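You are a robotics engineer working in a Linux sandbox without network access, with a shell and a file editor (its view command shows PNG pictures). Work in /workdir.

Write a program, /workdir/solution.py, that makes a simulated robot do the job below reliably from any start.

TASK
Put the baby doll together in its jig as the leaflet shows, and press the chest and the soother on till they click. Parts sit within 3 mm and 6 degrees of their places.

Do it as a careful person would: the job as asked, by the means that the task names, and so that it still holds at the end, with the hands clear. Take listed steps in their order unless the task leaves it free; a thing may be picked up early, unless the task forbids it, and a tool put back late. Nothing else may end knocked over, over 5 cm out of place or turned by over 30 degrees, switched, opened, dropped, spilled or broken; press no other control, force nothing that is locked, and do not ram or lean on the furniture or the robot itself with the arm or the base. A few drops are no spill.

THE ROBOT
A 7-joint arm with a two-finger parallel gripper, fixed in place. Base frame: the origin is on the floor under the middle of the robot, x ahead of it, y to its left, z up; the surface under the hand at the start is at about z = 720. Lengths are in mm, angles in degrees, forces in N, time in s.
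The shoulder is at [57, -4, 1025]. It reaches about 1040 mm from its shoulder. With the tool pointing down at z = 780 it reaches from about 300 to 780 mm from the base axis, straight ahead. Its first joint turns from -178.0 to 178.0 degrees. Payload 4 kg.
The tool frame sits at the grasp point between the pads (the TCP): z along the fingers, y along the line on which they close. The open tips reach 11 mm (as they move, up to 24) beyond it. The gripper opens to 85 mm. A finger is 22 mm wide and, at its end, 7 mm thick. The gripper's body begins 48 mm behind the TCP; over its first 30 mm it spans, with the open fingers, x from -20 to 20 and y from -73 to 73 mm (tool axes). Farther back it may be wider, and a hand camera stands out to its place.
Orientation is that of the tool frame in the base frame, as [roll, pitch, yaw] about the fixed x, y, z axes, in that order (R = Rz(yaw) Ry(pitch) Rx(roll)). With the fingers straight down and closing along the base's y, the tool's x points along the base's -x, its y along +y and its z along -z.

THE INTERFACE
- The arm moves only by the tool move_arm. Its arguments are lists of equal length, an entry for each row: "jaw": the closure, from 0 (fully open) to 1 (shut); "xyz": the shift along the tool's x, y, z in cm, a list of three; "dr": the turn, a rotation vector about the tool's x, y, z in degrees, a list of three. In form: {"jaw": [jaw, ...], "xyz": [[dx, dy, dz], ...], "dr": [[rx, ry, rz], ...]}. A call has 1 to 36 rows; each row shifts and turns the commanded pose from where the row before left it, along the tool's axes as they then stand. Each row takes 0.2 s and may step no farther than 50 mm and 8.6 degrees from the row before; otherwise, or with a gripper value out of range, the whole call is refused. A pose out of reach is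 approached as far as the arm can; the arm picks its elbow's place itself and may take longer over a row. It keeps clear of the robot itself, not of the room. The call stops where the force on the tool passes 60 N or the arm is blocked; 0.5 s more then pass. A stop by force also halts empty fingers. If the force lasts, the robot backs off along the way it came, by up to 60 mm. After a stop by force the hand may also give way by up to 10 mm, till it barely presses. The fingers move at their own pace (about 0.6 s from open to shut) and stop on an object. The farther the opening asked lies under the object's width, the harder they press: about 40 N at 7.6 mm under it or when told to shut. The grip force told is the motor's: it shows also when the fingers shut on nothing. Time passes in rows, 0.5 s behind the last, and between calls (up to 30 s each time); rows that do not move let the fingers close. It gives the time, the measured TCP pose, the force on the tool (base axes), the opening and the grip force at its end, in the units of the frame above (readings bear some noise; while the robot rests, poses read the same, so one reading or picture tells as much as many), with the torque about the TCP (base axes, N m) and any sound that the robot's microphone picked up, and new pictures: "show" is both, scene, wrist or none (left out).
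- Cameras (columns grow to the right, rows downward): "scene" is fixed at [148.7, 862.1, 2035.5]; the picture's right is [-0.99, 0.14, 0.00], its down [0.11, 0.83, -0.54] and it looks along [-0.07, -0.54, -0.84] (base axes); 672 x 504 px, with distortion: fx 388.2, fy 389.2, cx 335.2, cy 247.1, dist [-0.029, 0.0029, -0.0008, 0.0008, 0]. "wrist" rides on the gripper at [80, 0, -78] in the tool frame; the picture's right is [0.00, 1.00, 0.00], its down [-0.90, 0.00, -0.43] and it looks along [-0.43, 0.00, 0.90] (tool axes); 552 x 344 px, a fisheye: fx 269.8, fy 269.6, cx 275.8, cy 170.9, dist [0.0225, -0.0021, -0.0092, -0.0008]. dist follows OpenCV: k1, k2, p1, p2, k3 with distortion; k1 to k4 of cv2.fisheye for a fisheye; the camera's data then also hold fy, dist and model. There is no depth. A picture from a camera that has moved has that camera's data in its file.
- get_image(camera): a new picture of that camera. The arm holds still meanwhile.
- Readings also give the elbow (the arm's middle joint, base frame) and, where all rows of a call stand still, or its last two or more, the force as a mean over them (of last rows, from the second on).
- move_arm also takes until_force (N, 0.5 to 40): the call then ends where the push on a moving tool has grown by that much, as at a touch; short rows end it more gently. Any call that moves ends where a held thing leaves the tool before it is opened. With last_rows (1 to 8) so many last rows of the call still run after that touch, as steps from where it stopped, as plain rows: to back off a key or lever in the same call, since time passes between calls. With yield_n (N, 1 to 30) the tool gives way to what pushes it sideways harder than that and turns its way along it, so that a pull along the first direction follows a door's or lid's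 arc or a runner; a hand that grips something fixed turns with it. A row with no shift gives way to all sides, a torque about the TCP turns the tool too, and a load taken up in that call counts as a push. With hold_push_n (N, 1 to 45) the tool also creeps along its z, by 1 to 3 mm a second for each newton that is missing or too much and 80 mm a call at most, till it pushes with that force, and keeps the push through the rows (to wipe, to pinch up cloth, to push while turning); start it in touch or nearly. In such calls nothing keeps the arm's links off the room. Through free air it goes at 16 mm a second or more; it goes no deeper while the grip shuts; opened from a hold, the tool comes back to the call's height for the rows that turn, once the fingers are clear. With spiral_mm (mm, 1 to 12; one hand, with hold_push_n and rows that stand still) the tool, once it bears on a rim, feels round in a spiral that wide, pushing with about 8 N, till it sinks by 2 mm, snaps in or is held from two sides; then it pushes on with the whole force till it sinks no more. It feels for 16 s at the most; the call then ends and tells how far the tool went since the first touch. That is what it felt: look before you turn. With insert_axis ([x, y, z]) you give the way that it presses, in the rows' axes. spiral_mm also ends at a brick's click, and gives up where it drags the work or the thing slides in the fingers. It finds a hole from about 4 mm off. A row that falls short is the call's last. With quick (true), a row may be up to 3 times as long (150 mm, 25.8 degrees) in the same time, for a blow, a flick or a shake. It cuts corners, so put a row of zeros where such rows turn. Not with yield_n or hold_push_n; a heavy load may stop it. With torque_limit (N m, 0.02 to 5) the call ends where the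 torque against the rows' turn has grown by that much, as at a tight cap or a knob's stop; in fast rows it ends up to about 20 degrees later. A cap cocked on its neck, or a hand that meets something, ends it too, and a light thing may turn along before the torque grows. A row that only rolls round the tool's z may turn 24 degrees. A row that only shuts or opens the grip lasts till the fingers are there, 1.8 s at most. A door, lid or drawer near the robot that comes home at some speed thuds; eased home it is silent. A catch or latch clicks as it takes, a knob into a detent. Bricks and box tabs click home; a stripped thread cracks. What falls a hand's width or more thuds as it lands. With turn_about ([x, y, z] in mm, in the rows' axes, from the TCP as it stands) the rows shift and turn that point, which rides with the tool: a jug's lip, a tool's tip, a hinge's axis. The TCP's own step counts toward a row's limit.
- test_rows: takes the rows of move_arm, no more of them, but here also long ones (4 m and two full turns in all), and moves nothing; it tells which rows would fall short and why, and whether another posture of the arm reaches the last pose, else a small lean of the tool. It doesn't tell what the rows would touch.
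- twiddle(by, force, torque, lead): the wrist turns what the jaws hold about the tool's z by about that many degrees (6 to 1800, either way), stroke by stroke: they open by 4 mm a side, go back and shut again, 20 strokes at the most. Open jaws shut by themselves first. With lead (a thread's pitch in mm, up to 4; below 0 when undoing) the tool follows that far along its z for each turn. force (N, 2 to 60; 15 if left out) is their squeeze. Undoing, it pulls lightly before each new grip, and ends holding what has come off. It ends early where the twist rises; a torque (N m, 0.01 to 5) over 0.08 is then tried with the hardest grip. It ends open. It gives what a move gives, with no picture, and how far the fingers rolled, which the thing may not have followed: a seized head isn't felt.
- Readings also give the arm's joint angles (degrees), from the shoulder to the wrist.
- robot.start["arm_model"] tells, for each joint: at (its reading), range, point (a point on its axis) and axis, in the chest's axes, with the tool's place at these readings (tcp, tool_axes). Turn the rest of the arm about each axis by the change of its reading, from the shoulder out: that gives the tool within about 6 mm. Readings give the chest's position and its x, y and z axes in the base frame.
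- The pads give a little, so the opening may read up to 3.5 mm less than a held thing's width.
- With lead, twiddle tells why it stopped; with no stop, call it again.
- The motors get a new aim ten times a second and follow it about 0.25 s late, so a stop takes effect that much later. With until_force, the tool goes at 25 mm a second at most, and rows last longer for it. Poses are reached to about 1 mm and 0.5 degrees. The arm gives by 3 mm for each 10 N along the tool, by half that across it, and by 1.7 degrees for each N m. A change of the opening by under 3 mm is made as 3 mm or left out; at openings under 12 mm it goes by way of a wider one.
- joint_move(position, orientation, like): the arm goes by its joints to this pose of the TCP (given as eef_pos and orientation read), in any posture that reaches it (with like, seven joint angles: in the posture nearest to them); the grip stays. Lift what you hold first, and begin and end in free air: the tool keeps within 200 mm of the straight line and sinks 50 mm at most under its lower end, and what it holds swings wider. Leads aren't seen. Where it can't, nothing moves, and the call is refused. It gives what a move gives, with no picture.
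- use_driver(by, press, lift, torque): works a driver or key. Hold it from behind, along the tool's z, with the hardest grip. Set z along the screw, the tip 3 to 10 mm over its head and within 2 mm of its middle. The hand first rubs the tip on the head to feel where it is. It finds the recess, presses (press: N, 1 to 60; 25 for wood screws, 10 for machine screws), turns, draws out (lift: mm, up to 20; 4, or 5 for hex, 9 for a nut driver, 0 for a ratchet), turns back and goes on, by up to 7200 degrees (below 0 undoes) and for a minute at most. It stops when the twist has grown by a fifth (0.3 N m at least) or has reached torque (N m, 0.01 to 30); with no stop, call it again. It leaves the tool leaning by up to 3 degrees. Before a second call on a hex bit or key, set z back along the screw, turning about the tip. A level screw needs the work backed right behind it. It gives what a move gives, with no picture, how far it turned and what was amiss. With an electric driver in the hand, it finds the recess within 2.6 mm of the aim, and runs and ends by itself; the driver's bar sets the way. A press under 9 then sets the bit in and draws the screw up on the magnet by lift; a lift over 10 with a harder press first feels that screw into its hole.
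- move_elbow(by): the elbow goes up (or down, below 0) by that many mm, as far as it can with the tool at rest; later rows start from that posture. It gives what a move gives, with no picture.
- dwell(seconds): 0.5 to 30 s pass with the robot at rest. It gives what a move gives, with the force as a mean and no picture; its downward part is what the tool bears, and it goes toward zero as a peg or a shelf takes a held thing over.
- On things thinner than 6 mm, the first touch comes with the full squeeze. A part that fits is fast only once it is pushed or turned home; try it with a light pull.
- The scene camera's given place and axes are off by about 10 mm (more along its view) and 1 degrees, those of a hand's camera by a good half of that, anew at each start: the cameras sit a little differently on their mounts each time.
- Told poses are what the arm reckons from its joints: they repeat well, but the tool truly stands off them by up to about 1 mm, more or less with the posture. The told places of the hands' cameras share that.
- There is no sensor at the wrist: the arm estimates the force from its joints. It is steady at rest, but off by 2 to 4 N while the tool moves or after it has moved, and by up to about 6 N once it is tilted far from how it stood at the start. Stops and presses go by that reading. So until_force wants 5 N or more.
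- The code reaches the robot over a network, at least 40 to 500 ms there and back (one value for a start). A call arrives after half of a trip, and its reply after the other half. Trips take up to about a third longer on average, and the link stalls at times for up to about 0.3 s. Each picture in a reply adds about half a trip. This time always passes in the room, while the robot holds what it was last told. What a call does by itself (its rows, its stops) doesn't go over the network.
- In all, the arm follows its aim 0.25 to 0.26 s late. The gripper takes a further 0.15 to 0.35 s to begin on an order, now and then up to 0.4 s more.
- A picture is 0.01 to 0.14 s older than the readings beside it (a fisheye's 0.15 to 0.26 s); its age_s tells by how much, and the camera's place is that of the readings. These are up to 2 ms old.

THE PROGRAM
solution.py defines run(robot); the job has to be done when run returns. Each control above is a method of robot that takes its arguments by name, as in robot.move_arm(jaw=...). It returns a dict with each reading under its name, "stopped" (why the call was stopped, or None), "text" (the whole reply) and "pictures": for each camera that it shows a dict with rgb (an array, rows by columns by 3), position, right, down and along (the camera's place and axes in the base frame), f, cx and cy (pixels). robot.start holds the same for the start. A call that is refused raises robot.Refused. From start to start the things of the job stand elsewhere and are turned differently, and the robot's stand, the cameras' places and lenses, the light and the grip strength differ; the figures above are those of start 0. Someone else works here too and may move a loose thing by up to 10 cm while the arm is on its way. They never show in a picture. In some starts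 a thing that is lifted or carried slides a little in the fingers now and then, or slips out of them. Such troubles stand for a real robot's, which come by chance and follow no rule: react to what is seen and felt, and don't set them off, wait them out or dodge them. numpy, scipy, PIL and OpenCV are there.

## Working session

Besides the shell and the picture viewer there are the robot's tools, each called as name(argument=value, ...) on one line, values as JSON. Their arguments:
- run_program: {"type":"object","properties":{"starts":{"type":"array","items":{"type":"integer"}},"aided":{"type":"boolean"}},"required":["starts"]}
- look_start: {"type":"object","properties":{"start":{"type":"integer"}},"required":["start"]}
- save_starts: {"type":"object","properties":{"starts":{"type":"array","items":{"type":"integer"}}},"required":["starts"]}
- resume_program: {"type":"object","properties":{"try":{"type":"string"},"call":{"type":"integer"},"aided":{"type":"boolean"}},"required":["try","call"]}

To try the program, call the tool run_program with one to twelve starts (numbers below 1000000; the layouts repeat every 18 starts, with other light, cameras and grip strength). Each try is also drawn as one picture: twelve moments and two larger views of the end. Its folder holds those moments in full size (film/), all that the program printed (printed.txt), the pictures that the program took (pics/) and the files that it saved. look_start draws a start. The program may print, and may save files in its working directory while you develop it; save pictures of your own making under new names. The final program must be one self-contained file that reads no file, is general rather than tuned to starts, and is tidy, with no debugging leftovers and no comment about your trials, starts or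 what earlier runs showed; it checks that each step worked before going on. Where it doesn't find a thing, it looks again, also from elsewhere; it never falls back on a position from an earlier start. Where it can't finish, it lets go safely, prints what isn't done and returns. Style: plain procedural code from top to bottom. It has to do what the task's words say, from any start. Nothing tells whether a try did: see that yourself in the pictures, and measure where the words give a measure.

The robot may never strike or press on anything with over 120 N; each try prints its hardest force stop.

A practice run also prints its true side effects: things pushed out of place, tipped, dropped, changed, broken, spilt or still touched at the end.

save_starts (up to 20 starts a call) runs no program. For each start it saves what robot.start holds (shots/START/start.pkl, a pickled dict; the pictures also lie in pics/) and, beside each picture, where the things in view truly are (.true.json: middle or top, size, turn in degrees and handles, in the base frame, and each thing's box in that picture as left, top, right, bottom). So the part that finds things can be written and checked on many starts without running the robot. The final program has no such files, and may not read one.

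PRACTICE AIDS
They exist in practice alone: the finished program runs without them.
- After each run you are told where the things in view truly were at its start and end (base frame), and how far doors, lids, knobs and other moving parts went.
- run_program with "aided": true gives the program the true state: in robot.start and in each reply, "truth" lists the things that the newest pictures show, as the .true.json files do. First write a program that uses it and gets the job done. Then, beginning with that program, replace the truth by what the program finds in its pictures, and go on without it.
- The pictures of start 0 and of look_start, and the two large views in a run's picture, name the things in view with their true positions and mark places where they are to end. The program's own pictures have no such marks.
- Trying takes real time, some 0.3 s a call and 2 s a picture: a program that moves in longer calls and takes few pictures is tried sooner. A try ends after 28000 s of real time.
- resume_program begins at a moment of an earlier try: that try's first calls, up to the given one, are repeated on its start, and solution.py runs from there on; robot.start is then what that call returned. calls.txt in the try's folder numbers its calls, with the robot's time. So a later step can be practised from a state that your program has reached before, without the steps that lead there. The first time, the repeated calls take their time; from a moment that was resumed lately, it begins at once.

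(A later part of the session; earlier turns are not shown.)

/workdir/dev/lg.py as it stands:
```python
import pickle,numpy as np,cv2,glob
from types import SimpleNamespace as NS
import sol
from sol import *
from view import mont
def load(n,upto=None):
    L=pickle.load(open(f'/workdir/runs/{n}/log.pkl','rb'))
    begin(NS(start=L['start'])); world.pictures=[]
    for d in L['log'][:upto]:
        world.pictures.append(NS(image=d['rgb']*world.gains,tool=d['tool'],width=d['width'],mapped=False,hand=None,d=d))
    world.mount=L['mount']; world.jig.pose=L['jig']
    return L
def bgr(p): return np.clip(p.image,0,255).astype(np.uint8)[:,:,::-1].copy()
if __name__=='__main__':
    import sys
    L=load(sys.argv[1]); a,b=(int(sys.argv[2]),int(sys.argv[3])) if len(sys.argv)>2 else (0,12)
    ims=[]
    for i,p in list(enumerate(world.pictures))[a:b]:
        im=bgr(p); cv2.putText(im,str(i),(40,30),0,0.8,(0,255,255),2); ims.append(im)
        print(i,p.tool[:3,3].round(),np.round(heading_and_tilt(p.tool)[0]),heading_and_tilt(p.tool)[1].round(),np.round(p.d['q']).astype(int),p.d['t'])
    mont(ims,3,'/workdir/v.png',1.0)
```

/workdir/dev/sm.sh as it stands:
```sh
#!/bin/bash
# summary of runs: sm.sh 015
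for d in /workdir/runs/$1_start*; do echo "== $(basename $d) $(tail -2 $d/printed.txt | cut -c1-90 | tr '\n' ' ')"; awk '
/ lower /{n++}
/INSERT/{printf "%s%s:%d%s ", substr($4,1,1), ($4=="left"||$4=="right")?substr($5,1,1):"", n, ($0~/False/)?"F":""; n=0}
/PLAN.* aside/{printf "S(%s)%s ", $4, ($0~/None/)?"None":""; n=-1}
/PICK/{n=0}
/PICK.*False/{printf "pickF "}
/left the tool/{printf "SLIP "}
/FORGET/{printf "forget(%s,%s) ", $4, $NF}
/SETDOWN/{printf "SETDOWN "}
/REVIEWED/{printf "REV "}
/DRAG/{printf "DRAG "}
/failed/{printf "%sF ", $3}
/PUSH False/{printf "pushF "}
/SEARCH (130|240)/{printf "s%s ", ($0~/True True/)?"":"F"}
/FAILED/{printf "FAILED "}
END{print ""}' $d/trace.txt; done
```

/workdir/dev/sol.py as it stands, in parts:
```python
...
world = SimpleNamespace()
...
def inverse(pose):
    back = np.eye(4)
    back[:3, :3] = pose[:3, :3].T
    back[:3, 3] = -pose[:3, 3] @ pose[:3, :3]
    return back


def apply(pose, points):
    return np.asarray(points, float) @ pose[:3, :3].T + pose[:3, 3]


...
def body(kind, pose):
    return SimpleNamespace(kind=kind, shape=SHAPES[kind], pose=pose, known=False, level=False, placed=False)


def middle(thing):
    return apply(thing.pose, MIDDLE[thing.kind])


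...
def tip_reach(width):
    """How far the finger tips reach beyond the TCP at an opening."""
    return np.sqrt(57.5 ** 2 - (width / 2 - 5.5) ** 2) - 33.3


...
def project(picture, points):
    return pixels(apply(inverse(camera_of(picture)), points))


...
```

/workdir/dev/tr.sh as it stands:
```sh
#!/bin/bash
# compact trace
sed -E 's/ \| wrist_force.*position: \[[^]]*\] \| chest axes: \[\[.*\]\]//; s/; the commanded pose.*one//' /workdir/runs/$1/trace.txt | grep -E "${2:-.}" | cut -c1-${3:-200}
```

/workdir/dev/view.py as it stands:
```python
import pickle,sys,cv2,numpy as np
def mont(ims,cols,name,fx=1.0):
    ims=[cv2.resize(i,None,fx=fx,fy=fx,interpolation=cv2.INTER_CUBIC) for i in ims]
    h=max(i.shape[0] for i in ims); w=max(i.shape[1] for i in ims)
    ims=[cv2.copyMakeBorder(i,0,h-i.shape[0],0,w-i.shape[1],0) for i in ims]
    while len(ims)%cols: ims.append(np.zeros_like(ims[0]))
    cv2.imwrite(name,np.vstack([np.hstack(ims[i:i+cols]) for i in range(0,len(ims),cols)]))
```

run_program(starts=[1,17,2,3,5,6,7,8,9,10,12,13], aided=true)

```text
start 1: the program ran to its end; ended at 2223 s after 945 calls; force stops 0; side effects: none; picture: runs/016_start1/film.png
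truly, at the start (base frame, mm): doll back middle [586.0, 179.0, 732.0], turned -108.0 degrees; right doll leg middle [494.0, -154.0, 736.0], turned 61.0 degrees; right doll arm middle [764.0, 151.0, 729.0], turned -171.0 degrees; left doll leg middle [607.0, -259.0, 736.0], turned -105.0 degrees; left doll arm middle [686.0, 180.0, 729.0], turned 98.0 degrees; doll head middle [559.0, 40.0, 750.0], turned 11.0 degrees; steel weight middle [753.0, -30.0, 733.0], turned 37.0 degrees; steel weight middle [550.0, -227.0, 733.0], turned -158.0 degrees; voice drum middle [715.0, -144.0, 738.0], turned -58.0 degrees; doll chest middle [621.0, 305.0, 728.0], turned 65.0 degrees; soother middle [686.0, -24.0, 734.0], turned 151.0 degrees
truly, at the end (base frame, mm): doll back middle [586.0, 179.0, 732.0], turned -108.0 degrees; right doll leg middle [428.0, -179.0, 736.0], turned 56.0 degrees; right doll arm middle [764.0, 151.0, 729.0], turned -171.0 degrees; left doll leg middle [607.0, -259.0, 736.0], turned -105.0 degrees; left doll arm middle [686.0, 180.0, 729.0], turned 98.0 degrees; doll head middle [559.0, 40.0, 750.0], turned 11.0 degrees; steel weight middle [753.0, -30.0, 733.0], turned 37.0 degrees; steel weight middle [550.0, -227.0, 733.0], turned -158.0 degrees; voice drum middle [715.0, -144.0, 738.0], turned -58.0 degrees; doll chest middle [621.0, 305.0, 728.0], turned 65.0 degrees; soother middle [630.0, -16.0, 734.0], turned 40.0 degrees; parts holder middle [738.0, -295.0, 726.0], turned -90.0 degrees; leaflet middle [917.0, -47.0, 853.0], turned -89.0 degrees; headboard middle [648.0, -445.0, 773.0], turned -90.0 degrees; footboard middle [648.0, -495.0, 773.0], turned -90.0 degrees
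Not done: not in place: back, weight, weight, drum, right leg, left leg, right arm, left arm, head, chest, soother.
cpu 239 sim 2222.8 pics 454

start 17: the program ran to its end; ended at 844 s after 391 calls; force stops 0; side effects: none; picture: runs/016_start17/film.png
truly, at the start (base frame, mm): doll back middle [741.0, -160.0, 732.0], turned 131.0 degrees; right doll leg middle [429.0, -238.0, 736.0], turned -41.0 degrees; right doll arm middle [910.0, -215.0, 729.0], turned 127.0 degrees; left doll leg middle [383.0, -509.0, 736.0], turned -165.0 degrees; left doll arm middle [762.0, -304.0, 729.0], turned -69.0 degrees; doll head middle [670.0, 16.0, 750.0], turned 104.0 degrees; steel weight middle [305.0, -399.0, 733.0], turned 60.0 degrees; steel weight middle [646.0, -323.0, 745.0], turned 168.0 degrees; voice drum middle [429.0, -332.0, 733.0], turned 76.0 degrees; doll chest middle [607.0, -87.0, 728.0], turned -176.0 degrees; soother middle [372.0, -367.0, 728.0], turned 28.0 degrees
truly, at the end (base frame, mm): doll back middle [602.0, -329.0, 745.0], turned -135.0 degrees; right doll leg middle [535.0, -368.0, 752.0], turned -135.0 degrees; right doll arm middle [594.0, -270.0, 748.0], turned -133.0 degrees; left doll leg middle [563.0, -396.0, 752.0], turned -135.0 degrees; left doll arm middle [661.0, -337.0, 748.0], turned -135.0 degrees; doll head middle [650.0, -281.0, 756.0], turned -135.0 degrees; doll chest middle [602.0, -329.0, 760.0], turned -135.0 degrees; soother middle [642.0, -289.0, 786.0], turned 28.0 degrees; leaflet middle [808.0, -503.0, 853.0], turned -133.0 degrees; parts holder middle [490.0, -554.0, 726.0], turned -135.0 degrees
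The doll is together; the chest and the soother have clicked.
cpu 69 sim 844.2 pics 112

start 2: the program ran to its end; ended at 767 s after 386 calls; force stops 0; side effects: none; picture: runs/016_start2/film.png
truly, at the start (base frame, mm): doll back middle [516.0, 255.0, 732.0], turned 81.0 degrees; right doll leg middle [468.0, 149.0, 736.0], turned 80.0 degrees; right doll arm middle [395.0, 335.0, 729.0], turned -59.0 degrees; left doll leg middle [572.0, -17.0, 736.0], turned -92.0 degrees; left doll arm middle [629.0, 431.0, 729.0], turned -80.0 degrees; doll head middle [818.0, 429.0, 750.0], turned -46.0 degrees; steel weight middle [831.0, -122.0, 733.0], turned -79.0 degrees; steel weight middle [699.0, -51.0, 733.0], turned -15.0 degrees; voice drum middle [471.0, -15.0, 733.0], turned -107.0 degrees; doll chest middle [719.0, 481.0, 728.0], turned 80.0 degrees; soother middle [600.0, 101.0, 734.0], turned -135.0 degrees; headboard middle [648.0, -195.0, 773.0], turned -90.0 degrees; spindle middle [618.0, -295.0, 767.0], turned -90.0 degrees; footboard middle [648.0, -245.0, 773.0], turned -90.0 degrees; spindle middle [618.0, -341.0, 767.0], turned -90.0 degrees; spindle middle [678.0, -295.0, 767.0], turned -90.0 degrees
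truly, at the end (base frame, mm): doll back middle [658.0, 193.0, 745.0], turned -90.0 degrees; right doll leg middle [640.0, 118.0, 752.0], turned -89.0 degrees; right doll arm middle [610.0, 228.0, 748.0], turned -87.0 degrees; left doll leg middle [679.0, 118.0, 752.0], turned -88.0 degrees; left doll arm middle [705.0, 230.0, 748.0], turned -89.0 degrees; doll head middle [658.0, 261.0, 756.0], turned -89.0 degrees; doll chest middle [658.0, 193.0, 760.0], turned -90.0 degrees; soother middle [659.0, 249.0, 786.0], turned -134.0 degrees; leaflet middle [916.0, 122.0, 853.0], turned -85.0 degrees; parts holder middle [738.0, -45.0, 726.0], turned -90.0 degrees; headboard middle [648.0, -195.0, 773.0], turned -90.0 degrees; footboard middle [648.0, -245.0, 773.0], turned -90.0 degrees
The doll is together; the chest and the soother have clicked.
cpu 59 sim 767.2 pics 111

start 3: the program ran to its end; ended at 825 s after 390 calls; force stops 0; side effects: none; picture: runs/016_start3/film.png
truly, at the start (base frame, mm): doll back middle [599.0, 335.0, 732.0], turned 69.0 degrees; right doll leg middle [498.0, -146.0, 736.0], turned -70.0 degrees; right doll arm middle [636.0, 234.0, 729.0], turned 100.0 degrees; left doll leg middle [638.0, -220.0, 736.0], turned -86.0 degrees; left doll arm middle [731.0, 285.0, 729.0], turned 106.0 degrees; doll head middle [465.0, 146.0, 750.0], turned -159.0 degrees; steel weight middle [823.0, -225.0, 733.0], turned -76.0 degrees; steel weight middle [692.0, -111.0, 733.0], turned 174.0 degrees; voice drum middle [765.0, -37.0, 733.0], turned 78.0 degrees; doll chest middle [523.0, 20.0, 728.0], turned 1.0 degrees; soother middle [731.0, -88.0, 728.0], turned -172.0 degrees
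truly, at the end (base frame, mm): doll back middle [658.0, 43.0, 745.0], turned -90.0 degrees; right doll leg middle [638.0, -32.0, 752.0], turned -90.0 degrees; right doll arm middle [610.0, 79.0, 748.0], turned -89.0 degrees; left doll leg middle [677.0, -32.0, 752.0], turned -90.0 degrees; left doll arm middle [706.0, 80.0, 748.0], turned -89.0 degrees; doll head middle [658.0, 110.0, 756.0], turned -90.0 degrees; doll chest middle [658.0, 43.0, 760.0], turned -90.0 degrees; soother middle [658.0, 98.0, 786.0], turned -171.0 degrees; leaflet middle [910.0, 67.0, 853.0], turned -90.0 degrees; parts holder middle [738.0, -195.0, 726.0], turned -90.0 degrees; headboard middle [648.0, -345.0, 773.0], turned -90.0 degrees; footboard middle [648.0, -395.0, 773.0], turned -90.0 degrees
The doll is together; the chest and the soother have clicked.
cpu 54 sim 824.4 pics 115

start 5: the program ran to its end; ended at 725 s after 367 calls; force stops 0; side effects: none; picture: runs/016_start5/film.png
truly, at the start (base frame, mm): doll back middle [390.0, 287.0, 732.0], turned 47.0 degrees; right doll leg middle [393.0, 24.0, 736.0], turned 53.0 degrees; right doll arm middle [455.0, 174.0, 729.0], turned 10.0 degrees; left doll leg middle [616.0, -144.0, 736.0], turned -109.0 degrees; left doll arm middle [787.0, 383.0, 729.0], turned 10.0 degrees; doll head middle [544.0, 51.0, 750.0], turned -62.0 degrees; steel weight middle [773.0, -45.0, 733.0], turned 137.0 degrees; steel weight middle [729.0, -44.0, 733.0], turned -30.0 degrees; voice drum middle [582.0, -65.0, 733.0], turned 107.0 degrees; doll chest middle [635.0, 322.0, 728.0], turned -54.0 degrees; soother middle [458.0, -256.0, 728.0], turned 83.0 degrees
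truly, at the end (base frame, mm): doll back middle [658.0, 92.0, 745.0], turned -90.0 degrees; right doll leg middle [639.0, 18.0, 752.0], turned -89.0 degrees; right doll arm middle [611.0, 129.0, 748.0], turned -89.0 degrees; left doll leg middle [678.0, 17.0, 752.0], turned -90.0 degrees; left doll arm middle [705.0, 129.0, 748.0], turned -89.0 degrees; doll head middle [658.0, 160.0, 756.0], turned -90.0 degrees; doll chest middle [658.0, 92.0, 760.0], turned -90.0 degrees; soother middle [658.0, 149.0, 786.0], turned 82.0 degrees; leaflet middle [927.0, 85.0, 853.0], turned -90.0 degrees; parts holder middle [738.0, -145.0, 726.0], turned -90.0 degrees; headboard middle [648.0, -295.0, 773.0], turned -90.0 degrees; footboard middle [648.0, -345.0, 773.0], turned -90.0 degrees
The doll is together; the chest and the soother have clicked.
cpu 57 sim 724.6 pics 104

start 6: the program ran to its end; ended at 912 s after 427 calls; force stops 0; side effects: none; picture: runs/016_start6/film.png
truly, at the start (base frame, mm): doll back middle [563.0, 486.0, 732.0], turned 44.0 degrees; right doll leg middle [494.0, -65.0, 736.0], turned -52.0 degrees; right doll arm middle [778.0, 294.0, 729.0], turned -150.0 degrees; left doll leg middle [637.0, -76.0, 736.0], turned -110.0 degrees; left doll arm middle [533.0, 244.0, 729.0], turned 157.0 degrees; doll head middle [408.0, 320.0, 750.0], turned 30.0 degrees; steel weight middle [676.0, 217.0, 745.0], turned 133.0 degrees; steel weight middle [781.0, 215.0, 733.0], turned 69.0 degrees; voice drum middle [573.0, -100.0, 733.0], turned 13.0 degrees; doll chest middle [696.0, 394.0, 728.0], turned 17.0 degrees; soother middle [657.0, 14.0, 728.0], turned 133.0 degrees
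truly, at the end (base frame, mm): doll back middle [658.0, 193.0, 745.0], turned -90.0 degrees; right doll leg middle [639.0, 118.0, 752.0], turned -90.0 degrees; right doll arm middle [610.0, 228.0, 748.0], turned -88.0 degrees; left doll leg middle [677.0, 118.0, 752.0], turned -90.0 degrees; left doll arm middle [706.0, 229.0, 748.0], turned -90.0 degrees; doll head middle [659.0, 260.0, 756.0], turned -90.0 degrees; doll chest middle [658.0, 193.0, 760.0], turned -90.0 degrees; soother middle [659.0, 248.0, 786.0], turned 133.0 degrees; leaflet middle [927.0, 185.0, 853.0], turned -90.0 degrees; parts holder middle [738.0, -45.0, 726.0], turned -90.0 degrees
The doll is together; the chest and the soother have clicked.
cpu 76 sim 912.0 pics 128

start 7: the program ran to its end; ended at 757 s after 366 calls; force stops 0; side effects: none; picture: runs/016_start7/film.png
truly, at the start (base frame, mm): doll back middle [388.0, 96.0, 732.0], turned -72.0 degrees; right doll leg middle [472.0, -137.0, 736.0], turned -130.0 degrees; right doll arm middle [496.0, 109.0, 729.0], turned -71.0 degrees; left doll leg middle [651.0, -182.0, 736.0], turned -117.0 degrees; left doll arm middle [677.0, 247.0, 729.0], turned -69.0 degrees; doll head middle [577.0, 262.0, 750.0], turned 6.0 degrees; steel weight middle [606.0, -22.0, 738.0], turned -94.0 degrees; steel weight middle [697.0, -293.0, 733.0], turned 135.0 degrees; voice drum middle [794.0, -332.0, 733.0], turned 59.0 degrees; doll chest middle [742.0, 399.0, 728.0], turned 64.0 degrees; soother middle [582.0, -161.0, 728.0], turned -54.0 degrees
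truly, at the end (base frame, mm): doll back middle [658.0, 43.0, 745.0], turned -91.0 degrees; right doll leg middle [638.0, -32.0, 752.0], turned -90.0 degrees; right doll arm middle [611.0, 79.0, 748.0], turned -89.0 degrees; left doll leg middle [678.0, -32.0, 752.0], turned -89.0 degrees; left doll arm middle [706.0, 79.0, 748.0], turned -90.0 degrees; doll head middle [661.0, 110.0, 756.0], turned -91.0 degrees; doll chest middle [658.0, 43.0, 760.0], turned -91.0 degrees; soother middle [660.0, 98.0, 786.0], turned -55.0 degrees; leaflet middle [882.0, 87.0, 853.0], turned -91.0 degrees; parts holder middle [738.0, -195.0, 726.0], turned -90.0 degrees
The doll is together; the chest and the soother have clicked.
cpu 59 sim 757.2 pics 104

start 8: the program ran to its end; ended at 1035 s after 489 calls; force stops 0; side effects: none; picture: runs/016_start8/film.png
truly, at the start (base frame, mm): doll back middle [589.0, 155.0, 732.0], turned 51.0 degrees; right doll leg middle [553.0, -250.0, 736.0], turned -67.0 degrees; right doll arm middle [723.0, 173.0, 729.0], turned 175.0 degrees; left doll leg middle [657.0, -334.0, 736.0], turned -77.0 degrees; left doll arm middle [771.0, 62.0, 729.0], turned 174.0 degrees; doll head middle [741.0, 252.0, 750.0], turned -176.0 degrees; steel weight middle [651.0, 2.0, 740.0], turned -94.0 degrees; steel weight middle [470.0, -151.0, 733.0], turned 138.0 degrees; voice drum middle [739.0, -129.0, 738.0], turned 155.0 degrees; doll chest middle [491.0, -16.0, 728.0], turned 169.0 degrees; soother middle [583.0, -86.0, 734.0], turned 109.0 degrees
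truly, at the end (base frame, mm): doll back middle [658.0, -58.0, 745.0], turned -90.0 degrees; right doll leg middle [638.0, -132.0, 752.0], turned -90.0 degrees; right doll arm middle [610.0, -21.0, 748.0], turned -89.0 degrees; left doll leg middle [678.0, -131.0, 752.0], turned -90.0 degrees; left doll arm middle [706.0, -21.0, 748.0], turned -89.0 degrees; doll head middle [659.0, 9.0, 756.0], turned -91.0 degrees; doll chest middle [658.0, -58.0, 760.0], turned -90.0 degrees; soother middle [659.0, -2.0, 786.0], turned 139.0 degrees; leaflet middle [922.0, -33.0, 853.0], turned -91.0 degrees; parts holder middle [738.0, -295.0, 726.0], turned -90.0 degrees
The doll is together; the chest and the soother have clicked.
cpu 110 sim 1035.3 pics 144

start 9: the program ran to its end; ended at 722 s after 348 calls; force stops 0; side effects: none; picture: runs/016_start9/film.png
truly, at the start (base frame, mm): doll back middle [532.0, 381.0, 732.0], turned 34.0 degrees; right doll leg middle [457.0, -170.0, 736.0], turned 16.0 degrees; right doll arm middle [741.0, 324.0, 729.0], turned 85.0 degrees; left doll leg middle [615.0, -142.0, 736.0], turned -64.0 degrees; left doll arm middle [550.0, 64.0, 729.0], turned 114.0 degrees; doll head middle [502.0, -24.0, 750.0], turned -10.0 degrees; steel weight middle [478.0, 65.0, 733.0], turned 104.0 degrees; steel weight middle [821.0, -204.0, 733.0], turned -84.0 degrees; voice drum middle [780.0, 85.0, 733.0], turned 126.0 degrees; doll chest middle [405.0, 173.0, 728.0], turned 31.0 degrees; soother middle [589.0, 6.0, 734.0], turned 93.0 degrees
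truly, at the end (base frame, mm): doll back middle [659.0, 93.0, 745.0], turned -90.0 degrees; right doll leg middle [639.0, 18.0, 752.0], turned -90.0 degrees; right doll arm middle [611.0, 129.0, 748.0], turned -89.0 degrees; left doll leg middle [677.0, 18.0, 752.0], turned -91.0 degrees; left doll arm middle [707.0, 129.0, 748.0], turned -91.0 degrees; doll head middle [660.0, 161.0, 756.0], turned -91.0 degrees; doll chest middle [659.0, 93.0, 760.0], turned -90.0 degrees; soother middle [660.0, 150.0, 785.0], turned 62.0 degrees; leaflet middle [929.0, 61.0, 853.0], turned -90.0 degrees; parts holder middle [738.0, -145.0, 726.0], turned -90.0 degrees
The doll is together; the chest and the soother have clicked.
cpu 51 sim 721.4 pics 101

start 10: the program ran to its end; ended at 846 s after 366 calls; force stops 0; side effects: none; picture: runs/016_start10/film.png
truly, at the start (base frame, mm): doll back middle [488.0, 346.0, 732.0], turned -21.0 degrees; right doll leg middle [458.0, -126.0, 736.0], turned 49.0 degrees; right doll arm middle [535.0, 125.0, 729.0], turned -161.0 degrees; left doll leg middle [626.0, -235.0, 736.0], turned -101.0 degrees; left doll arm middle [713.0, 267.0, 729.0], turned 143.0 degrees; doll head middle [603.0, 273.0, 750.0], turned 70.0 degrees; steel weight middle [535.0, 11.0, 733.0], turned 21.0 degrees; voice drum middle [723.0, -59.0, 738.0], turned -8.0 degrees; doll chest middle [833.0, 297.0, 728.0], turned 90.0 degrees; soother middle [584.0, -5.0, 734.0], turned 99.0 degrees
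truly, at the end (base frame, mm): doll back middle [658.0, 43.0, 745.0], turned -91.0 degrees; right doll leg middle [639.0, -32.0, 752.0], turned -89.0 degrees; right doll arm middle [611.0, 79.0, 748.0], turned -89.0 degrees; left doll leg middle [678.0, -32.0, 752.0], turned -90.0 degrees; left doll arm middle [707.0, 79.0, 748.0], turned -92.0 degrees; doll head middle [660.0, 110.0, 756.0], turned -92.0 degrees; doll chest middle [658.0, 43.0, 760.0], turned -91.0 degrees; soother middle [659.0, 99.0, 786.0], turned 97.0 degrees; leaflet middle [931.0, -16.0, 853.0], turned -91.0 degrees; parts holder middle [738.0, -195.0, 726.0], turned -90.0 degrees
The doll is together; the chest and the soother have clicked.
cpu 57 sim 845.8 pics 104

start 12: the program ran to its end; ended at 830 s after 391 calls; force stops 0; side effects: none; picture: runs/016_start12/film.png
truly, at the start (base frame, mm): doll back middle [496.0, 416.0, 732.0], turned -33.0 degrees; right doll leg middle [432.0, 10.0, 736.0], turned -43.0 degrees; right doll arm middle [743.0, 326.0, 729.0], turned -61.0 degrees; left doll leg middle [582.0, -64.0, 736.0], turned -107.0 degrees; left doll arm middle [518.0, 305.0, 729.0], turned 61.0 degrees; doll head middle [556.0, 102.0, 750.0], turned 83.0 degrees; steel weight middle [535.0, 174.0, 733.0], turned 10.0 degrees; steel weight middle [668.0, -30.0, 733.0], turned -93.0 degrees; voice drum middle [637.0, 203.0, 739.0], turned 74.0 degrees; doll chest middle [798.0, 481.0, 728.0], turned 138.0 degrees; soother middle [775.0, 79.0, 728.0], turned 41.0 degrees
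truly, at the end (base frame, mm): doll back middle [658.0, 143.0, 745.0], turned -89.0 degrees; right doll leg middle [639.0, 68.0, 752.0], turned -90.0 degrees; right doll arm middle [610.0, 178.0, 748.0], turned -88.0 degrees; left doll leg middle [678.0, 68.0, 752.0], turned -90.0 degrees; left doll arm middle [705.0, 181.0, 748.0], turned -88.0 degrees; doll head middle [656.0, 211.0, 756.0], turned -88.0 degrees; doll chest middle [658.0, 143.0, 760.0], turned -89.0 degrees; soother middle [657.0, 199.0, 786.0], turned 148.0 degrees; leaflet middle [919.0, 170.0, 853.0], turned -92.0 degrees; parts holder middle [738.0, -95.0, 726.0], turned -90.0 degrees
The doll is together; the chest and the soother have clicked.
cpu 75 sim 830.4 pics 112

start 13: the program ran to its end; ended at 955 s after 432 calls; force stops 0; side effects: none; picture: runs/016_start13/film.png
truly, at the start (base frame, mm): doll back middle [873.0, 245.0, 732.0], turned -176.0 degrees; right doll leg middle [485.0, -160.0, 736.0], turned 102.0 degrees; right doll arm middle [443.0, 139.0, 729.0], turned -35.0 degrees; left doll leg middle [607.0, -281.0, 736.0], turned -124.0 degrees; left doll arm middle [574.0, 234.0, 729.0], turned 118.0 degrees; doll head middle [534.0, -2.0, 750.0], turned -31.0 degrees; steel weight middle [587.0, -200.0, 733.0], turned 107.0 degrees; steel weight middle [637.0, -367.0, 733.0], turned 118.0 degrees; voice drum middle [579.0, -102.0, 738.0], turned 22.0 degrees; doll chest middle [685.0, 160.0, 728.0], turned 64.0 degrees; soother middle [794.0, -349.0, 728.0], turned 168.0 degrees; leaflet middle [912.0, -62.0, 853.0], turned -95.0 degrees; parts holder middle [738.0, -295.0, 726.0], turned -90.0 degrees
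truly, at the end (base frame, mm): doll back middle [658.0, -57.0, 745.0], turned -90.0 degrees; right doll leg middle [638.0, -132.0, 752.0], turned -90.0 degrees; right doll arm middle [610.0, -21.0, 748.0], turned -88.0 degrees; left doll leg middle [677.0, -132.0, 751.0], turned -90.0 degrees; left doll arm middle [705.0, -21.0, 748.0], turned -90.0 degrees; doll head middle [659.0, 10.0, 756.0], turned -89.0 degrees; doll chest middle [658.0, -57.0, 760.0], turned -90.0 degrees; soother middle [659.0, -1.0, 786.0], turned -162.0 degrees; leaflet middle [912.0, -62.0, 853.0], turned -95.0 degrees; parts holder middle [738.0, -295.0, 726.0], turned -90.0 degrees; headboard middle [648.0, -445.0, 773.0], turned -90.0 degrees; footboard middle [648.0, -495.0, 773.0], turned -90.0 degrees
The doll is together; the chest and the soother have clicked.
cpu 94 sim 954.7 pics 118
```

```bash
cd /workdir && dev/sm.sh 016; for s in 17 2 3 5 6 7 8 9 10 12 13; do echo "== $s"; dev/tr.sh 016_start$s "EXAM.*OFF" 100 | sed -E 's/^\[[^]]*\] EXAM //; s/ True +(level)? OFF//' | grep -E "head|leg|arm|back" | tr '\n' ';'; echo; done
```

```text
== 016_start1 Not done: not in place: back, weight, weight, drum, right leg, left leg, right arm, left a cpu 239 sim 2222.8 pics 454 
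s S(soother) pickF s s REV s S(soother) SLIP CARRYF forget(soother,let_go) s s REV s S(soother) CARRYF forget(soother,let_go) sF forget(soother,examine) sF REV s S(soother)None s REV s S(soother)None s REV s S(soother) pickF s s REV s S(soother)None s REV s S(soother)None s REV s S(soother)None s REV s S(soother)None s REV s S(soother)None s REV s S(soother)None s REV s S(soother)None s REV s S(soother)None s s REV s S(soother)None s REV s S(soother)None s REV FAILED 
== 016_start10 The doll is together; the chest and the soother have clicked. cpu 57 sim 845.8 pics 104 
b:1 w:1 w:1 d:1 rl:1 ll:1 ra:1 la:1 h:1 S(chest) c:1 s:2 
== 016_start12 The doll is together; the chest and the soother have clicked. cpu 75 sim 830.4 pics 112 
s S(drum) b:1 w:1 w:1 d:1 rl:1 ll:1 ra:1 la:1 h:1 S(chest) c:1 s:1 
== 016_start13 The doll is together; the chest and the soother have clicked. cpu 94 sim 954.7 pics 118 
S(back) b:1 w:1 w:1 s S(drum) d:3 rl:1 ll:1 S(head) ra:1 S(left) la:1 h:1 c:1 s:2 
== 016_start17 The doll is together; the chest and the soother have clicked. cpu 69 sim 844.2 pics 112 
s S(weight) b:1 w:1 w:1 d:1 rl:1 ll:1 S(right) ra:1 la:1 h:1 c:1 s:2 
== 016_start2 The doll is together; the chest and the soother have clicked. cpu 59 sim 767.2 pics 111 
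b:1 w:1 w:1 d:1 S(soother) rl:1 ll:1 ra:1 la:1 S(head) h:1 c:1 s:2 
== 016_start3 The doll is together; the chest and the soother have clicked. cpu 54 sim 824.4 pics 115 
b:2 w:1 w:1 d:2 rl:1 ll:1 ra:1 SLIP CARRYF forget(left,let_go) s REV la:1 h:1 c:1 s:1 
== 016_start5 The doll is together; the chest and the soother have clicked. cpu 57 sim 724.6 pics 104 
b:2 w:1 w:1 d:1 rl:1 ll:1 ra:1 S(left) la:1 h:1 c:1 s:1 
== 016_start6 The doll is together; the chest and the soother have clicked. cpu 76 sim 912.0 pics 128 
s S(weight) b:1 w:1 w:1 d:1 rl:1 ll:1 S(right) SLIP pickF s REV S(right) ra:1 la:1 h:1 c:1 s:2 
== 016_start7 The doll is together; the chest and the soother have clicked. cpu 59 sim 757.2 pics 104 
b:1 w:1 w:1 d:1 rl:1 ll:1 ra:1 la:1 h:1 S(chest) c:1 s:2 
== 016_start8 The doll is together; the chest and the soother have clicked. cpu 110 sim 1035.3 pics 144 
S(weight) b:2 SLIP CARRYF forget(weight,let_go) s s REV s S(weight) s w:2 w:1 s S(drum) d:1 rl:1 ll:1 ra:1 la:1 h:1 c:1 s:2 
== 016_start9 The doll is together; the chest and the soother have clicked. cpu 51 sim 721.4 pics 101 
b:1 w:1 w:1 d:1 rl:1 ll:1 ra:1 la:1 h:1 c:1 s:1 
== 17
back [-0.0, 0.4, -0.1] [0.3, -0.5, -0.2];right leg [-0.1, 0.1, 0.3] [0.8, 0.6, 0.2];left leg [-0.1, -0.2, 1.1] [0.5, 0.6, 0.1];right arm [0.1, -0.8, 0.8] [-0.1, 1.1, 1.0];left arm [0.3, 0.2, 0.0] [-0.5, -0.1, -0.1];head [-0.4, 0.9, 0.5] [-0.0, -0.1, -0.3];
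== 2
back [0.1, 0.2, -0.1] [-0.1, -0.1, -0.2];right leg [0.1, 0.4, 0.3] [-0.4, 0.8, -0.7];left leg [0.2, 0.5, 0.5] [0.5, 0.6, 0.3];right arm [0.2, -0.7, 0.4] [0.7, -0.6, 0.9];left arm [0.3, 0.7, 0.9] [0.2, -0.0, -0.8];head [-0.5, 0.9, 0.0] [0.6, 0.3, -0.1];
== 3
back [-0.1, 0.2, -0.2] [-0.2, -0.4, 0.0];right leg [-0.4, -0.2, 0.1] [0.2, 0.3, 0.3];left leg [-0.0, 0.1, 0.3] [0.7, 0.8, 0.3];right arm [-0.6, -0.4, 0.7] [-0.2, 0.3, 1.0];left arm [-0.1, 0.7, 0.5] [-0.4, 0.3, 0.3];head [1.0, 0.1, 0.6] [0.3, -0.3, -0.1];
== 5
back [0.0, 0.7, 0.3] [-0.3, -0.5, 0.1];right leg [-0.2, 0.3, 0.2] [0.3, 0.6, 0.1];left leg [0.1, -0.5, 0.6] [0.9, 0.9, 0.8];right arm [-0.2, -0.9, -0.2] [-0.5, -1.8, 0.5];left arm [0.0, 0.3, 0.3] [-0.2, 0.2, 0.7];head [0.2, -0.3, 0.3] [-0.4, -0.1, -0.0];
== 6
back [-0.1, -0.2, -0.0] [0.2, -0.4, -0.1];right leg [0.4, 0.7, 1.1] [-0.5, 1.3, -0.1];left leg [0.1, -0.0, 0.5] [0.7, 1.0, 0.3];right arm [0.2, -0.7, 0.4] [0.1, -1.1, 1.8];left arm [0.1, 0.4, 0.8] [-0.3, 0.4, -0.0];head [0.5, -0.0, 0.3] [-0.0, -0.0, -0.5];
== 7
back [0.1, -0.2, -0.0] [0.1, -0.2, -0.2];right leg [0.3, 0.6, 0.7] [0.3, 0.7, -0.3];left leg [-0.8, 1.0, 0.7] [1.0, 0.9, 1.3];right arm [-0.2, 0.1, 0.7] [0.6, 0.8, 0.4];left arm [-0.5, 0.7, -0.1] [0.5, 0.6, -0.6];head [-0.4, 0.6, 0.1] [-0.0, 0.1, -0.6];
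== 8
back [-0.5, 0.3, -0.1] [0.1, -0.7, 0.2];right leg [-0.6, -0.5, 1.0] [0.1, 0.7, 0.1];left leg [-0.6, -0.0, -0.2] [0.3, -0.1, 0.1];right arm [-0.4, -0.1, 1.2] [0.0, -0.1, 0.6];left arm [0.3, 0.6, 0.4] [-1.1, 0.6, 0.0];head [0.2, 0.2, 0.5] [0.0, -0.3, -0.4];
== 9
back [-0.1, 0.5, -0.4] [-0.2, -0.2, -0.0];right leg [0.0, 0.3, 0.1] [0.9, 0.6, 0.1];left leg [0.1, -0.4, 0.7] [0.9, 1.8, 0.6];right arm [-0.0, -0.4, 0.9] [0.7, 0.8, 1.1];left arm [0.3, 0.7, 0.7] [-0.7, 1.4, -0.0];head [-0.2, 0.2, 0.3] [0.0, -0.0, -0.3];
== 10
back [-0.1, 0.4, -0.3] [0.1, -0.1, 0.2];right leg [-0.4, -0.1, -0.0] [0.8, 0.6, 0.4];left leg [0.1, -0.5, 1.3] [0.8, 1.1, 0.6];right arm [0.2, -0.7, 0.0] [-0.3, 0.6, 0.9];left arm [-0.3, 1.3, 0.4] [-0.2, 0.8, -1.3];head [-0.3, 0.7, 0.2] [0.3, 0.1, -0.4];
== 12
back [-0.1, 0.0, -0.2] [0.1, -0.1, -0.2];right leg [0.9, 0.6, 0.6] [1.2, 0.2, 0.2];left leg [0.5, 0.1, 0.7] [0.3, 1.2, 0.1];right arm [0.2, -0.7, 1.0] [0.2, 3.9, 0.5];left arm [-0.1, 0.4, 0.7] [0.8, 0.1, -0.1];head [0.4, -0.5, 0.5] [0.2, -0.2, 0.6];
== 13
back [-0.3, -0.4, -0.3] [-0.1, -0.4, 0.3];right leg [0.2, 0.3, 0.7] [-0.2, 0.7, 0.0];left leg [0.2, 0.3, 0.8] [1.0, 0.7, 0.1];right arm [0.3, -0.6, 0.2] [0.3, 0.7, 0.9];left arm [0.1, 0.3, 0.3] [-0.5, 0.4, -0.2];head [-0.2, 0.2, 0.2] [0.3, -0.0, 0.1];
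```

```bash
cd /workdir && dev/tr.sh 016_start1 "PLAN|PICK|STOP|SEARCH|EXAM soother|FORGET" 190 | head -70
```

```text
[67 p12] SEARCH 480 False True 15s
[107 p17] SEARCH 130 True True 4s soother True t17 ERR [-0.7, -0.5, 0.1] yaw  truetilt 18
[107 p17] EXAM soother True  at [685.0, -24.0, 734.0] tilt 18
[107 p17] PLAN soother aside 5.6s cost 32 pick [683.0, -21.0, 756.0] h1 t9 grip [-8.3, 0.0, 28.8] place [502.0, -300.0, 749.0] h0 t12 parttilt 0
[128 p18]   send pick_up STOP stopped in row 13: the force on the tool changed by as much  [] at [683.0, -21.0, 762.0] F [1.1, 1.4, 0.8] w 23.7
[131 p18] PICK soother False w 23.7 f 0.1
[145 p21] SEARCH 130 True True 4s soother True t17 ERR [-0.8, -0.8, 0.1] yaw  truetilt 18
[145 p21] EXAM soother True  at [685.0, -25.0, 734.0] tilt 18
[186 p30] SEARCH 130 True True 6s right leg True t0 ERR [0.2, -0.3, -1.2] yaw -0.3 truetilt 0
[267 p47] SEARCH 130 True True 3s soother True t19 ERR [-0.9, -0.6, 0.5] yaw  truetilt 18
[267 p47] EXAM soother True  at [685.0, -25.0, 735.0] tilt 18
[267 p47] PLAN soother aside 6.6s cost 44 pick [687.0, -22.0, 765.0] h16 t19 grip [-6.4, 0.0, 38.1] place [504.0, -303.0, 759.0] h30 t36 parttilt 0
[291 p48] PICK soother True w 11.2 f 34.2
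[294 p48]   send g STOP stopped in row 9: the held thing left the tool; the commande [] at [651.0, -77.0, 789.0] F [0.1, 1.5, 0.5] w 0.0
[295 p48] FORGET soother let_go
[310 p51] SEARCH 130 True True 3s soother True t102 ERR [-0.4, -0.3, -0.1] yaw  truetilt 102
[325 p54] SEARCH 130 True True 3s soother True t103 ERR [-0.5, 0.2, 0.0] yaw  truetilt 102
[325 p54] EXAM soother True  at [662.0, -27.0, 739.0] tilt 104
[436 p77] SEARCH 130 True True 3s soother True t105 ERR [-0.4, 0.1, 0.6] yaw  truetilt 102
[436 p77] EXAM soother True  at [662.0, -27.0, 740.0] tilt 106
[436 p77] PLAN soother aside 0.8s cost 149 pick [663.0, -26.0, 760.0] h25 t38 grip [19.7, -0.0, 3.9] place [463.0, -273.0, 747.0] h67 t61 parttilt 84
[458 p78] PICK soother True w 14.4 f 33.8
[466 p78] FORGET soother let_go
[480 p81] SEARCH 130 True False 2s soother False t84 
[480 p81] FORGET soother examine
[492 p84] SEARCH 240 True False 8s soother False t84 ERR [-159.8, -254.6, 18.6] yaw  truetilt 180
[521 p90] SEARCH 480 False True 2s soother True t1 
[530 p92] EXAM soother True level at [630.0, -16.0, 734.0] tilt 0
[629 p115] SEARCH 130 True True 3s soother True t176 ERR [-0.3, -0.0, 1.1] yaw  truetilt 180
[629 p115] EXAM soother True  at [630.0, -16.0, 735.0] tilt 175
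[629 p115] PLAN soother aside 0.1s None
[724 p136] SEARCH 130 True True 3s soother True t179 ERR [-0.2, -0.1, 0.7] yaw  truetilt 180
[724 p136] EXAM soother True  at [630.0, -16.0, 735.0] tilt 178
[748 p141] SEARCH 130 True True 3s soother True t178 ERR [0.1, -0.0, 0.9] yaw  truetilt 180
[748 p141] EXAM soother True  at [630.0, -16.0, 735.0] tilt 178
[748 p141] PLAN soother aside 0.1s None
[849 p162] SEARCH 130 True True 3s soother True t177 ERR [-0.2, 0.3, 1.4] yaw  truetilt 180
[849 p162] EXAM soother True  at [630.0, -16.0, 735.0] tilt 177
[874 p167] SEARCH 130 True True 3s soother True t6 ERR [-0.1, -0.0, 2.1] yaw  truetilt 180
[874 p167] EXAM soother True  at [630.0, -16.0, 736.0] tilt 14
[874 p167] PLAN soother aside 10.9s cost 31 pick [630.0, -14.0, 758.0] h0 t14 grip [5.0, 0.0, 29.2] place [505.0, -90.0, 750.0] h0 t0 parttilt 0
[900 p168]   send pick_up STOP stopped in row 12: the force on the tool changed by as much  [] at [628.0, -11.0, 767.0] F [-0.1, -0.4, 1.2] w 22.7
[902 p168] PICK soother False w 22.7 f 0.0
[915 p171] SEARCH 130 True True 3s soother True t4 ERR [0.2, 0.3, 1.8] yaw  truetilt 180
[931 p174] SEARCH 130 True True 3s soother True t179 ERR [-0.3, 0.3, 1.1] yaw  truetilt 180
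[931 p174] EXAM soother True  at [630.0, -16.0, 735.0] tilt 179
[1033 p197] SEARCH 130 True True 3s soother True t178 ERR [-0.1, 0.2, 0.3] yaw  truetilt 180
[1033 p197] EXAM soother True  at [630.0, -16.0, 734.0] tilt 177
[1033 p197] PLAN soother aside 0.1s None
[1128 p218] SEARCH 130 True True 3s soother True t5 ERR [0.1, -0.2, 1.5] yaw  truetilt 180
[1128 p218] EXAM soother True  at [630.0, -16.0, 736.0] tilt 13
[1152 p223] SEARCH 130 True True 3s soother True t178 ERR [-0.2, 0.3, 0.9] yaw  truetilt 180
[1152 p223] EXAM soother True  at [630.0, -16.0, 735.0] tilt 178
[1152 p223] PLAN soother aside 0.1s None
[1250 p244] SEARCH 130 True True 3s soother True t178 ERR [-0.2, 0.2, 1.2] yaw  truetilt 180
[1250 p244] EXAM soother True  at [630.0, -16.0, 735.0] tilt 177
[1274 p249] SEARCH 130 True True 3s soother True t178 ERR [0.0, 0.0, 0.7] yaw  truetilt 180
[1274 p249] EXAM soother True  at [630.0, -16.0, 735.0] tilt 177
[1274 p249] PLAN soother aside 0.1s None
[1376 p270] SEARCH 130 True True 3s soother True t179 ERR [-0.1, 0.4, 0.7] yaw  truetilt 180
[1376 p270] EXAM soother True  at [630.0, -16.0, 735.0] tilt 178
[1400 p275] SEARCH 130 True True 3s soother True t179 ERR [-0.0, 0.3, 0.7] yaw  truetilt 180
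[1400 p275] EXAM soother True  at [630.0, -16.0, 735.0] tilt 178
[1400 p275] PLAN soother aside 0.1s None
[1495 p296] SEARCH 130 True True 3s soother True t178 ERR [-0.1, 0.0, 0.8] yaw  truetilt 180
[1495 p296] EXAM soother True  at [630.0, -16.0, 735.0] tilt 178
[1519 p301] SEARCH 130 True True 3s soother True t177 ERR [-0.1, 0.3, 0.6] yaw  truetilt 180
[1519 p301] EXAM soother True  at [630.0, -16.0, 735.0] tilt 177
[1519 p301] PLAN soother aside 0.1s None
[1614 p322] SEARCH 130 True True 3s soother True t178 ERR [-0.2, 0.1, 0.9] yaw  truetilt 180
```

```bash
cd /workdir/dev && cat > h2.py <<'E'
from lg import *
L=load('016_start1')
def draw(p,pts,im,u0,v0,fx,col):
    for u,v in project(p,pts): cv2.circle(im,(int((u-u0+0.5)*fx),int((v-v0+0.5)*fx)),2,col,-1)
ims=[]
d=L['log'][18]; world.mount=d['mount']; world.jig.pose=d['jig']; so=body('soother',d['parts'][10][1])
print(apply(inverse(world.jig.pose)@so.pose,[(0,0,0),(0,0,8),(0,0,16)]).round(1))
for i in (15,16,17,18,48,4):
    p=world.pictures[i]; c=project(p,middle(so)); h=55; fx=5; u0,v0=int(c[0]-h),int(c[1]-h)
    im=cv2.resize(cv2.copyMakeBorder(bgr(p),200,200,200,200,0)[v0+200:v0+200+2*h,u0+200:u0+200+2*h],None,fx=fx,fy=fx,interpolation=cv2.INTER_CUBIC)
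    im=np.clip(im*1.5,0,255).astype(np.uint8)
    for pc in world.jig.shape:
        if pc.colour in('fence','pad'):
            top=pc.points[pc.points[:,2]>pc.high[2]-.1]
            draw(p,apply(world.jig.pose,top),im,u0,v0,fx,(0,255,255) if pc.colour=='fence' else (255,255,0))
    ims.append(im)
mont(ims,3,'/workdir/v.png',1.0)
E
python3 h2.py
```

```text
[[-31.8  25.3   5.7]
 [-32.9  27.5  13.3]
 [-34.   29.6  21. ]]
```

View /workdir/v.png

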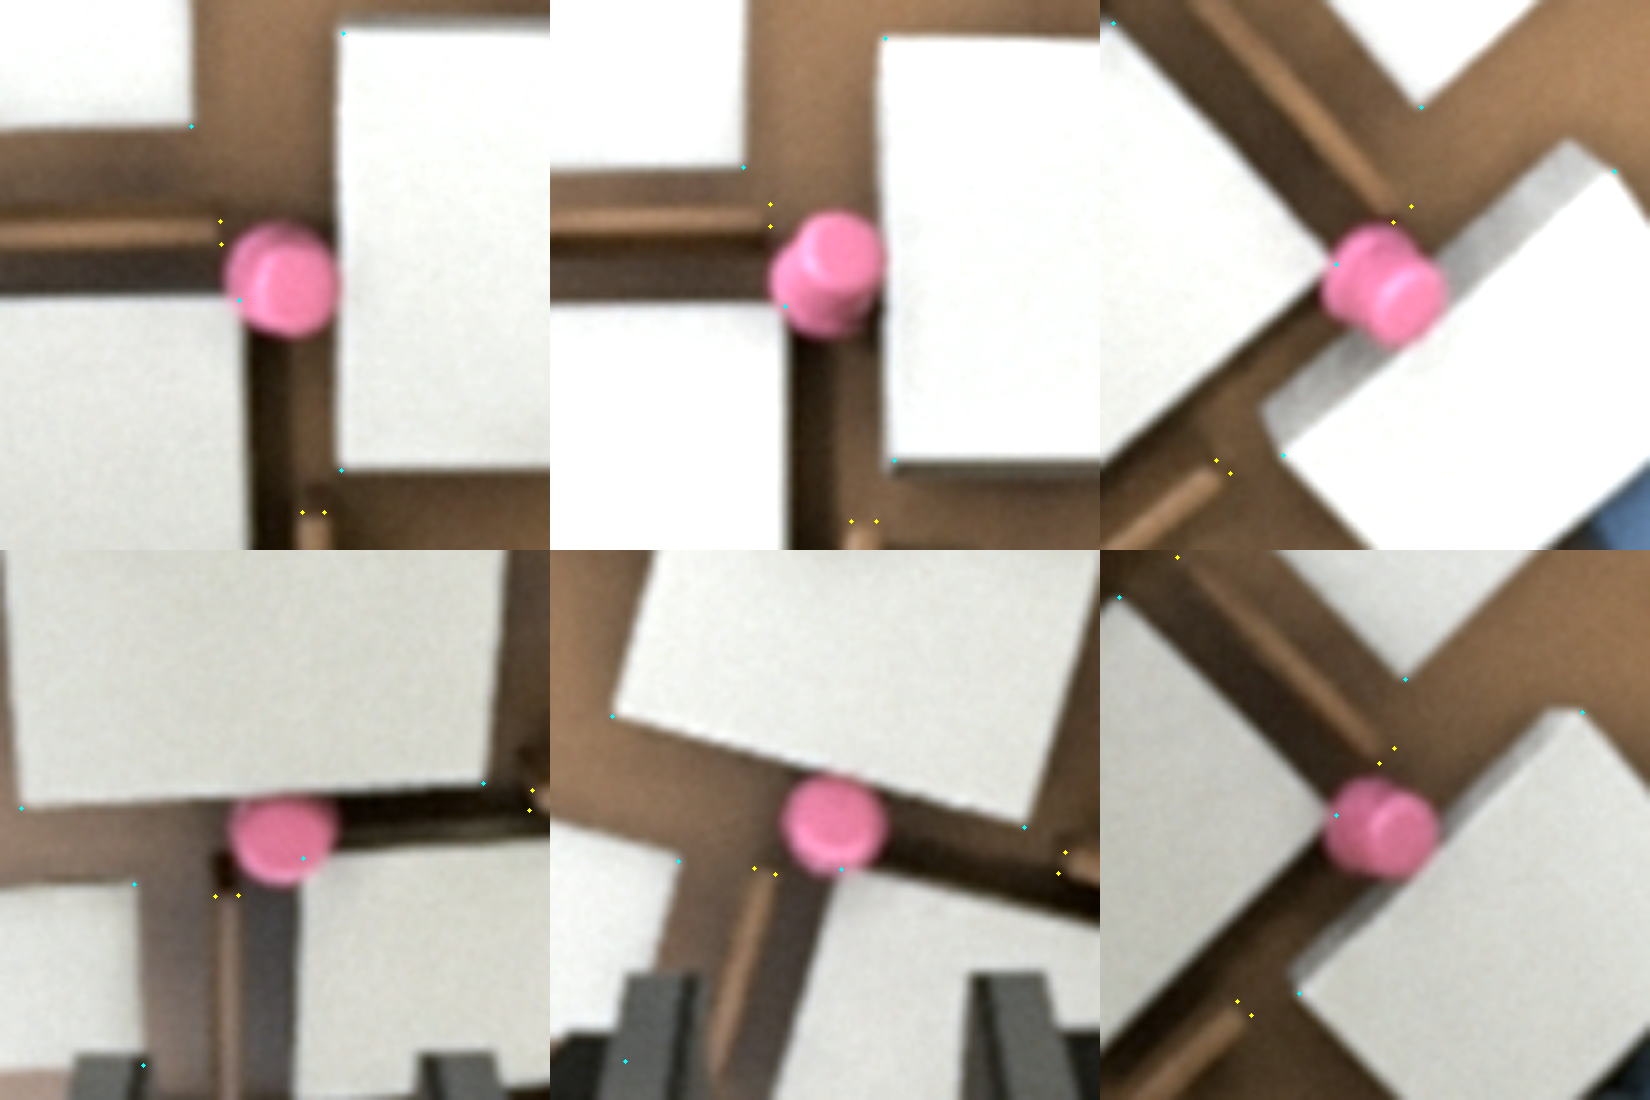

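```bash
cd /workdir/dev && cat > h3.py <<'E'
from lg import *
L=load('016_start1')
d=L['log'][18]; world.jig.pose=d['jig']; J=inverse(d['jig'])
for i,stop,w in((18,(683,-21,762),23.7),(168,(628,-11,767),22.7)):
    T=world.pictures[i].tool.copy(); print('z axis',(J@T)[:3,2].round(2),'x',(J@T)[:3,0].round(2),'y',(J@T)[:3,1].round(2))
    T[:3,3]=stop
    for s in(1,-1):
        print(apply(J@T,[(x,s*(w/2+t),tip_reach(w)) for x in(-11,11) for t in(0,7.5)]).round(1).tolist())
E
python3 h3.py; grep -n "pick_up STOP" ../runs/016_start*/trace.txt | cut -c1-220; grep -n -B1 -A3 "128\.\|127\.\|126\." ../runs/016_start1/calls.txt | head -20 | cut -c1-250
```

```text
z axis [ 0.14 -0.06 -0.99] x [-0.01  1.   -0.06] y [0.99 0.02 0.14]
[[-21.2, 13.1, 20.0], [-13.8, 13.2, 21.0], [-21.4, 35.0, 18.6], [-14.0, 35.2, 19.6]]
[[-44.7, 12.6, 16.6], [-52.1, 12.5, 15.6], [-44.9, 34.6, 15.3], [-52.3, 34.5, 14.2]]
z axis [ 0.12  0.21 -0.97] x [-0.03  0.98  0.21] y [0.99 0.   0.12]
[[-32.0, -35.4, 22.0], [-24.6, -35.4, 22.9], [-32.6, -13.9, 26.6], [-25.1, -13.9, 27.5]]
[[-54.5, -35.5, 19.3], [-62.0, -35.5, 18.4], [-55.1, -14.0, 23.9], [-62.6, -14.0, 23.0]]
../runs/016_start1/trace.txt:14:[128 p18]   send pick_up STOP stopped in row 13: the force on the tool changed by as much  [] at [683.0, -21.0, 762.0] F [1.1, 1.4, 0.8] w 23.7
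../runs/016_start1/trace.txt:240:[900 p168]   send pick_up STOP stopped in row 12: the force on the tool changed by as much  [] at [628.0, -11.0, 767.0] F [-0.1, -0.4, 1.2] w 22.7
../runs/016_start6/trace.txt:116:[510 p71]   send pick_up STOP stopped in row 4: the held thing left the tool; the commande [] at [764.0, 284.0, 758.0] F [-1.1, -0.9, 2.4] w 36.7
41-41 125.0 s move_arm
42:42 128.5 s move_arm
43-43 130.9 s move_arm
44-44 135.2 s move_arm
45-45 136.1 s move_arm
--
466-466 1122.8 s move_arm
467:467 1126.9 s move_arm
468:468 1127.8 s move_arm
469-469 1134.0 s move_arm
470-470 1134.9 s move_arm
471-471 1138.2 s move_arm
```

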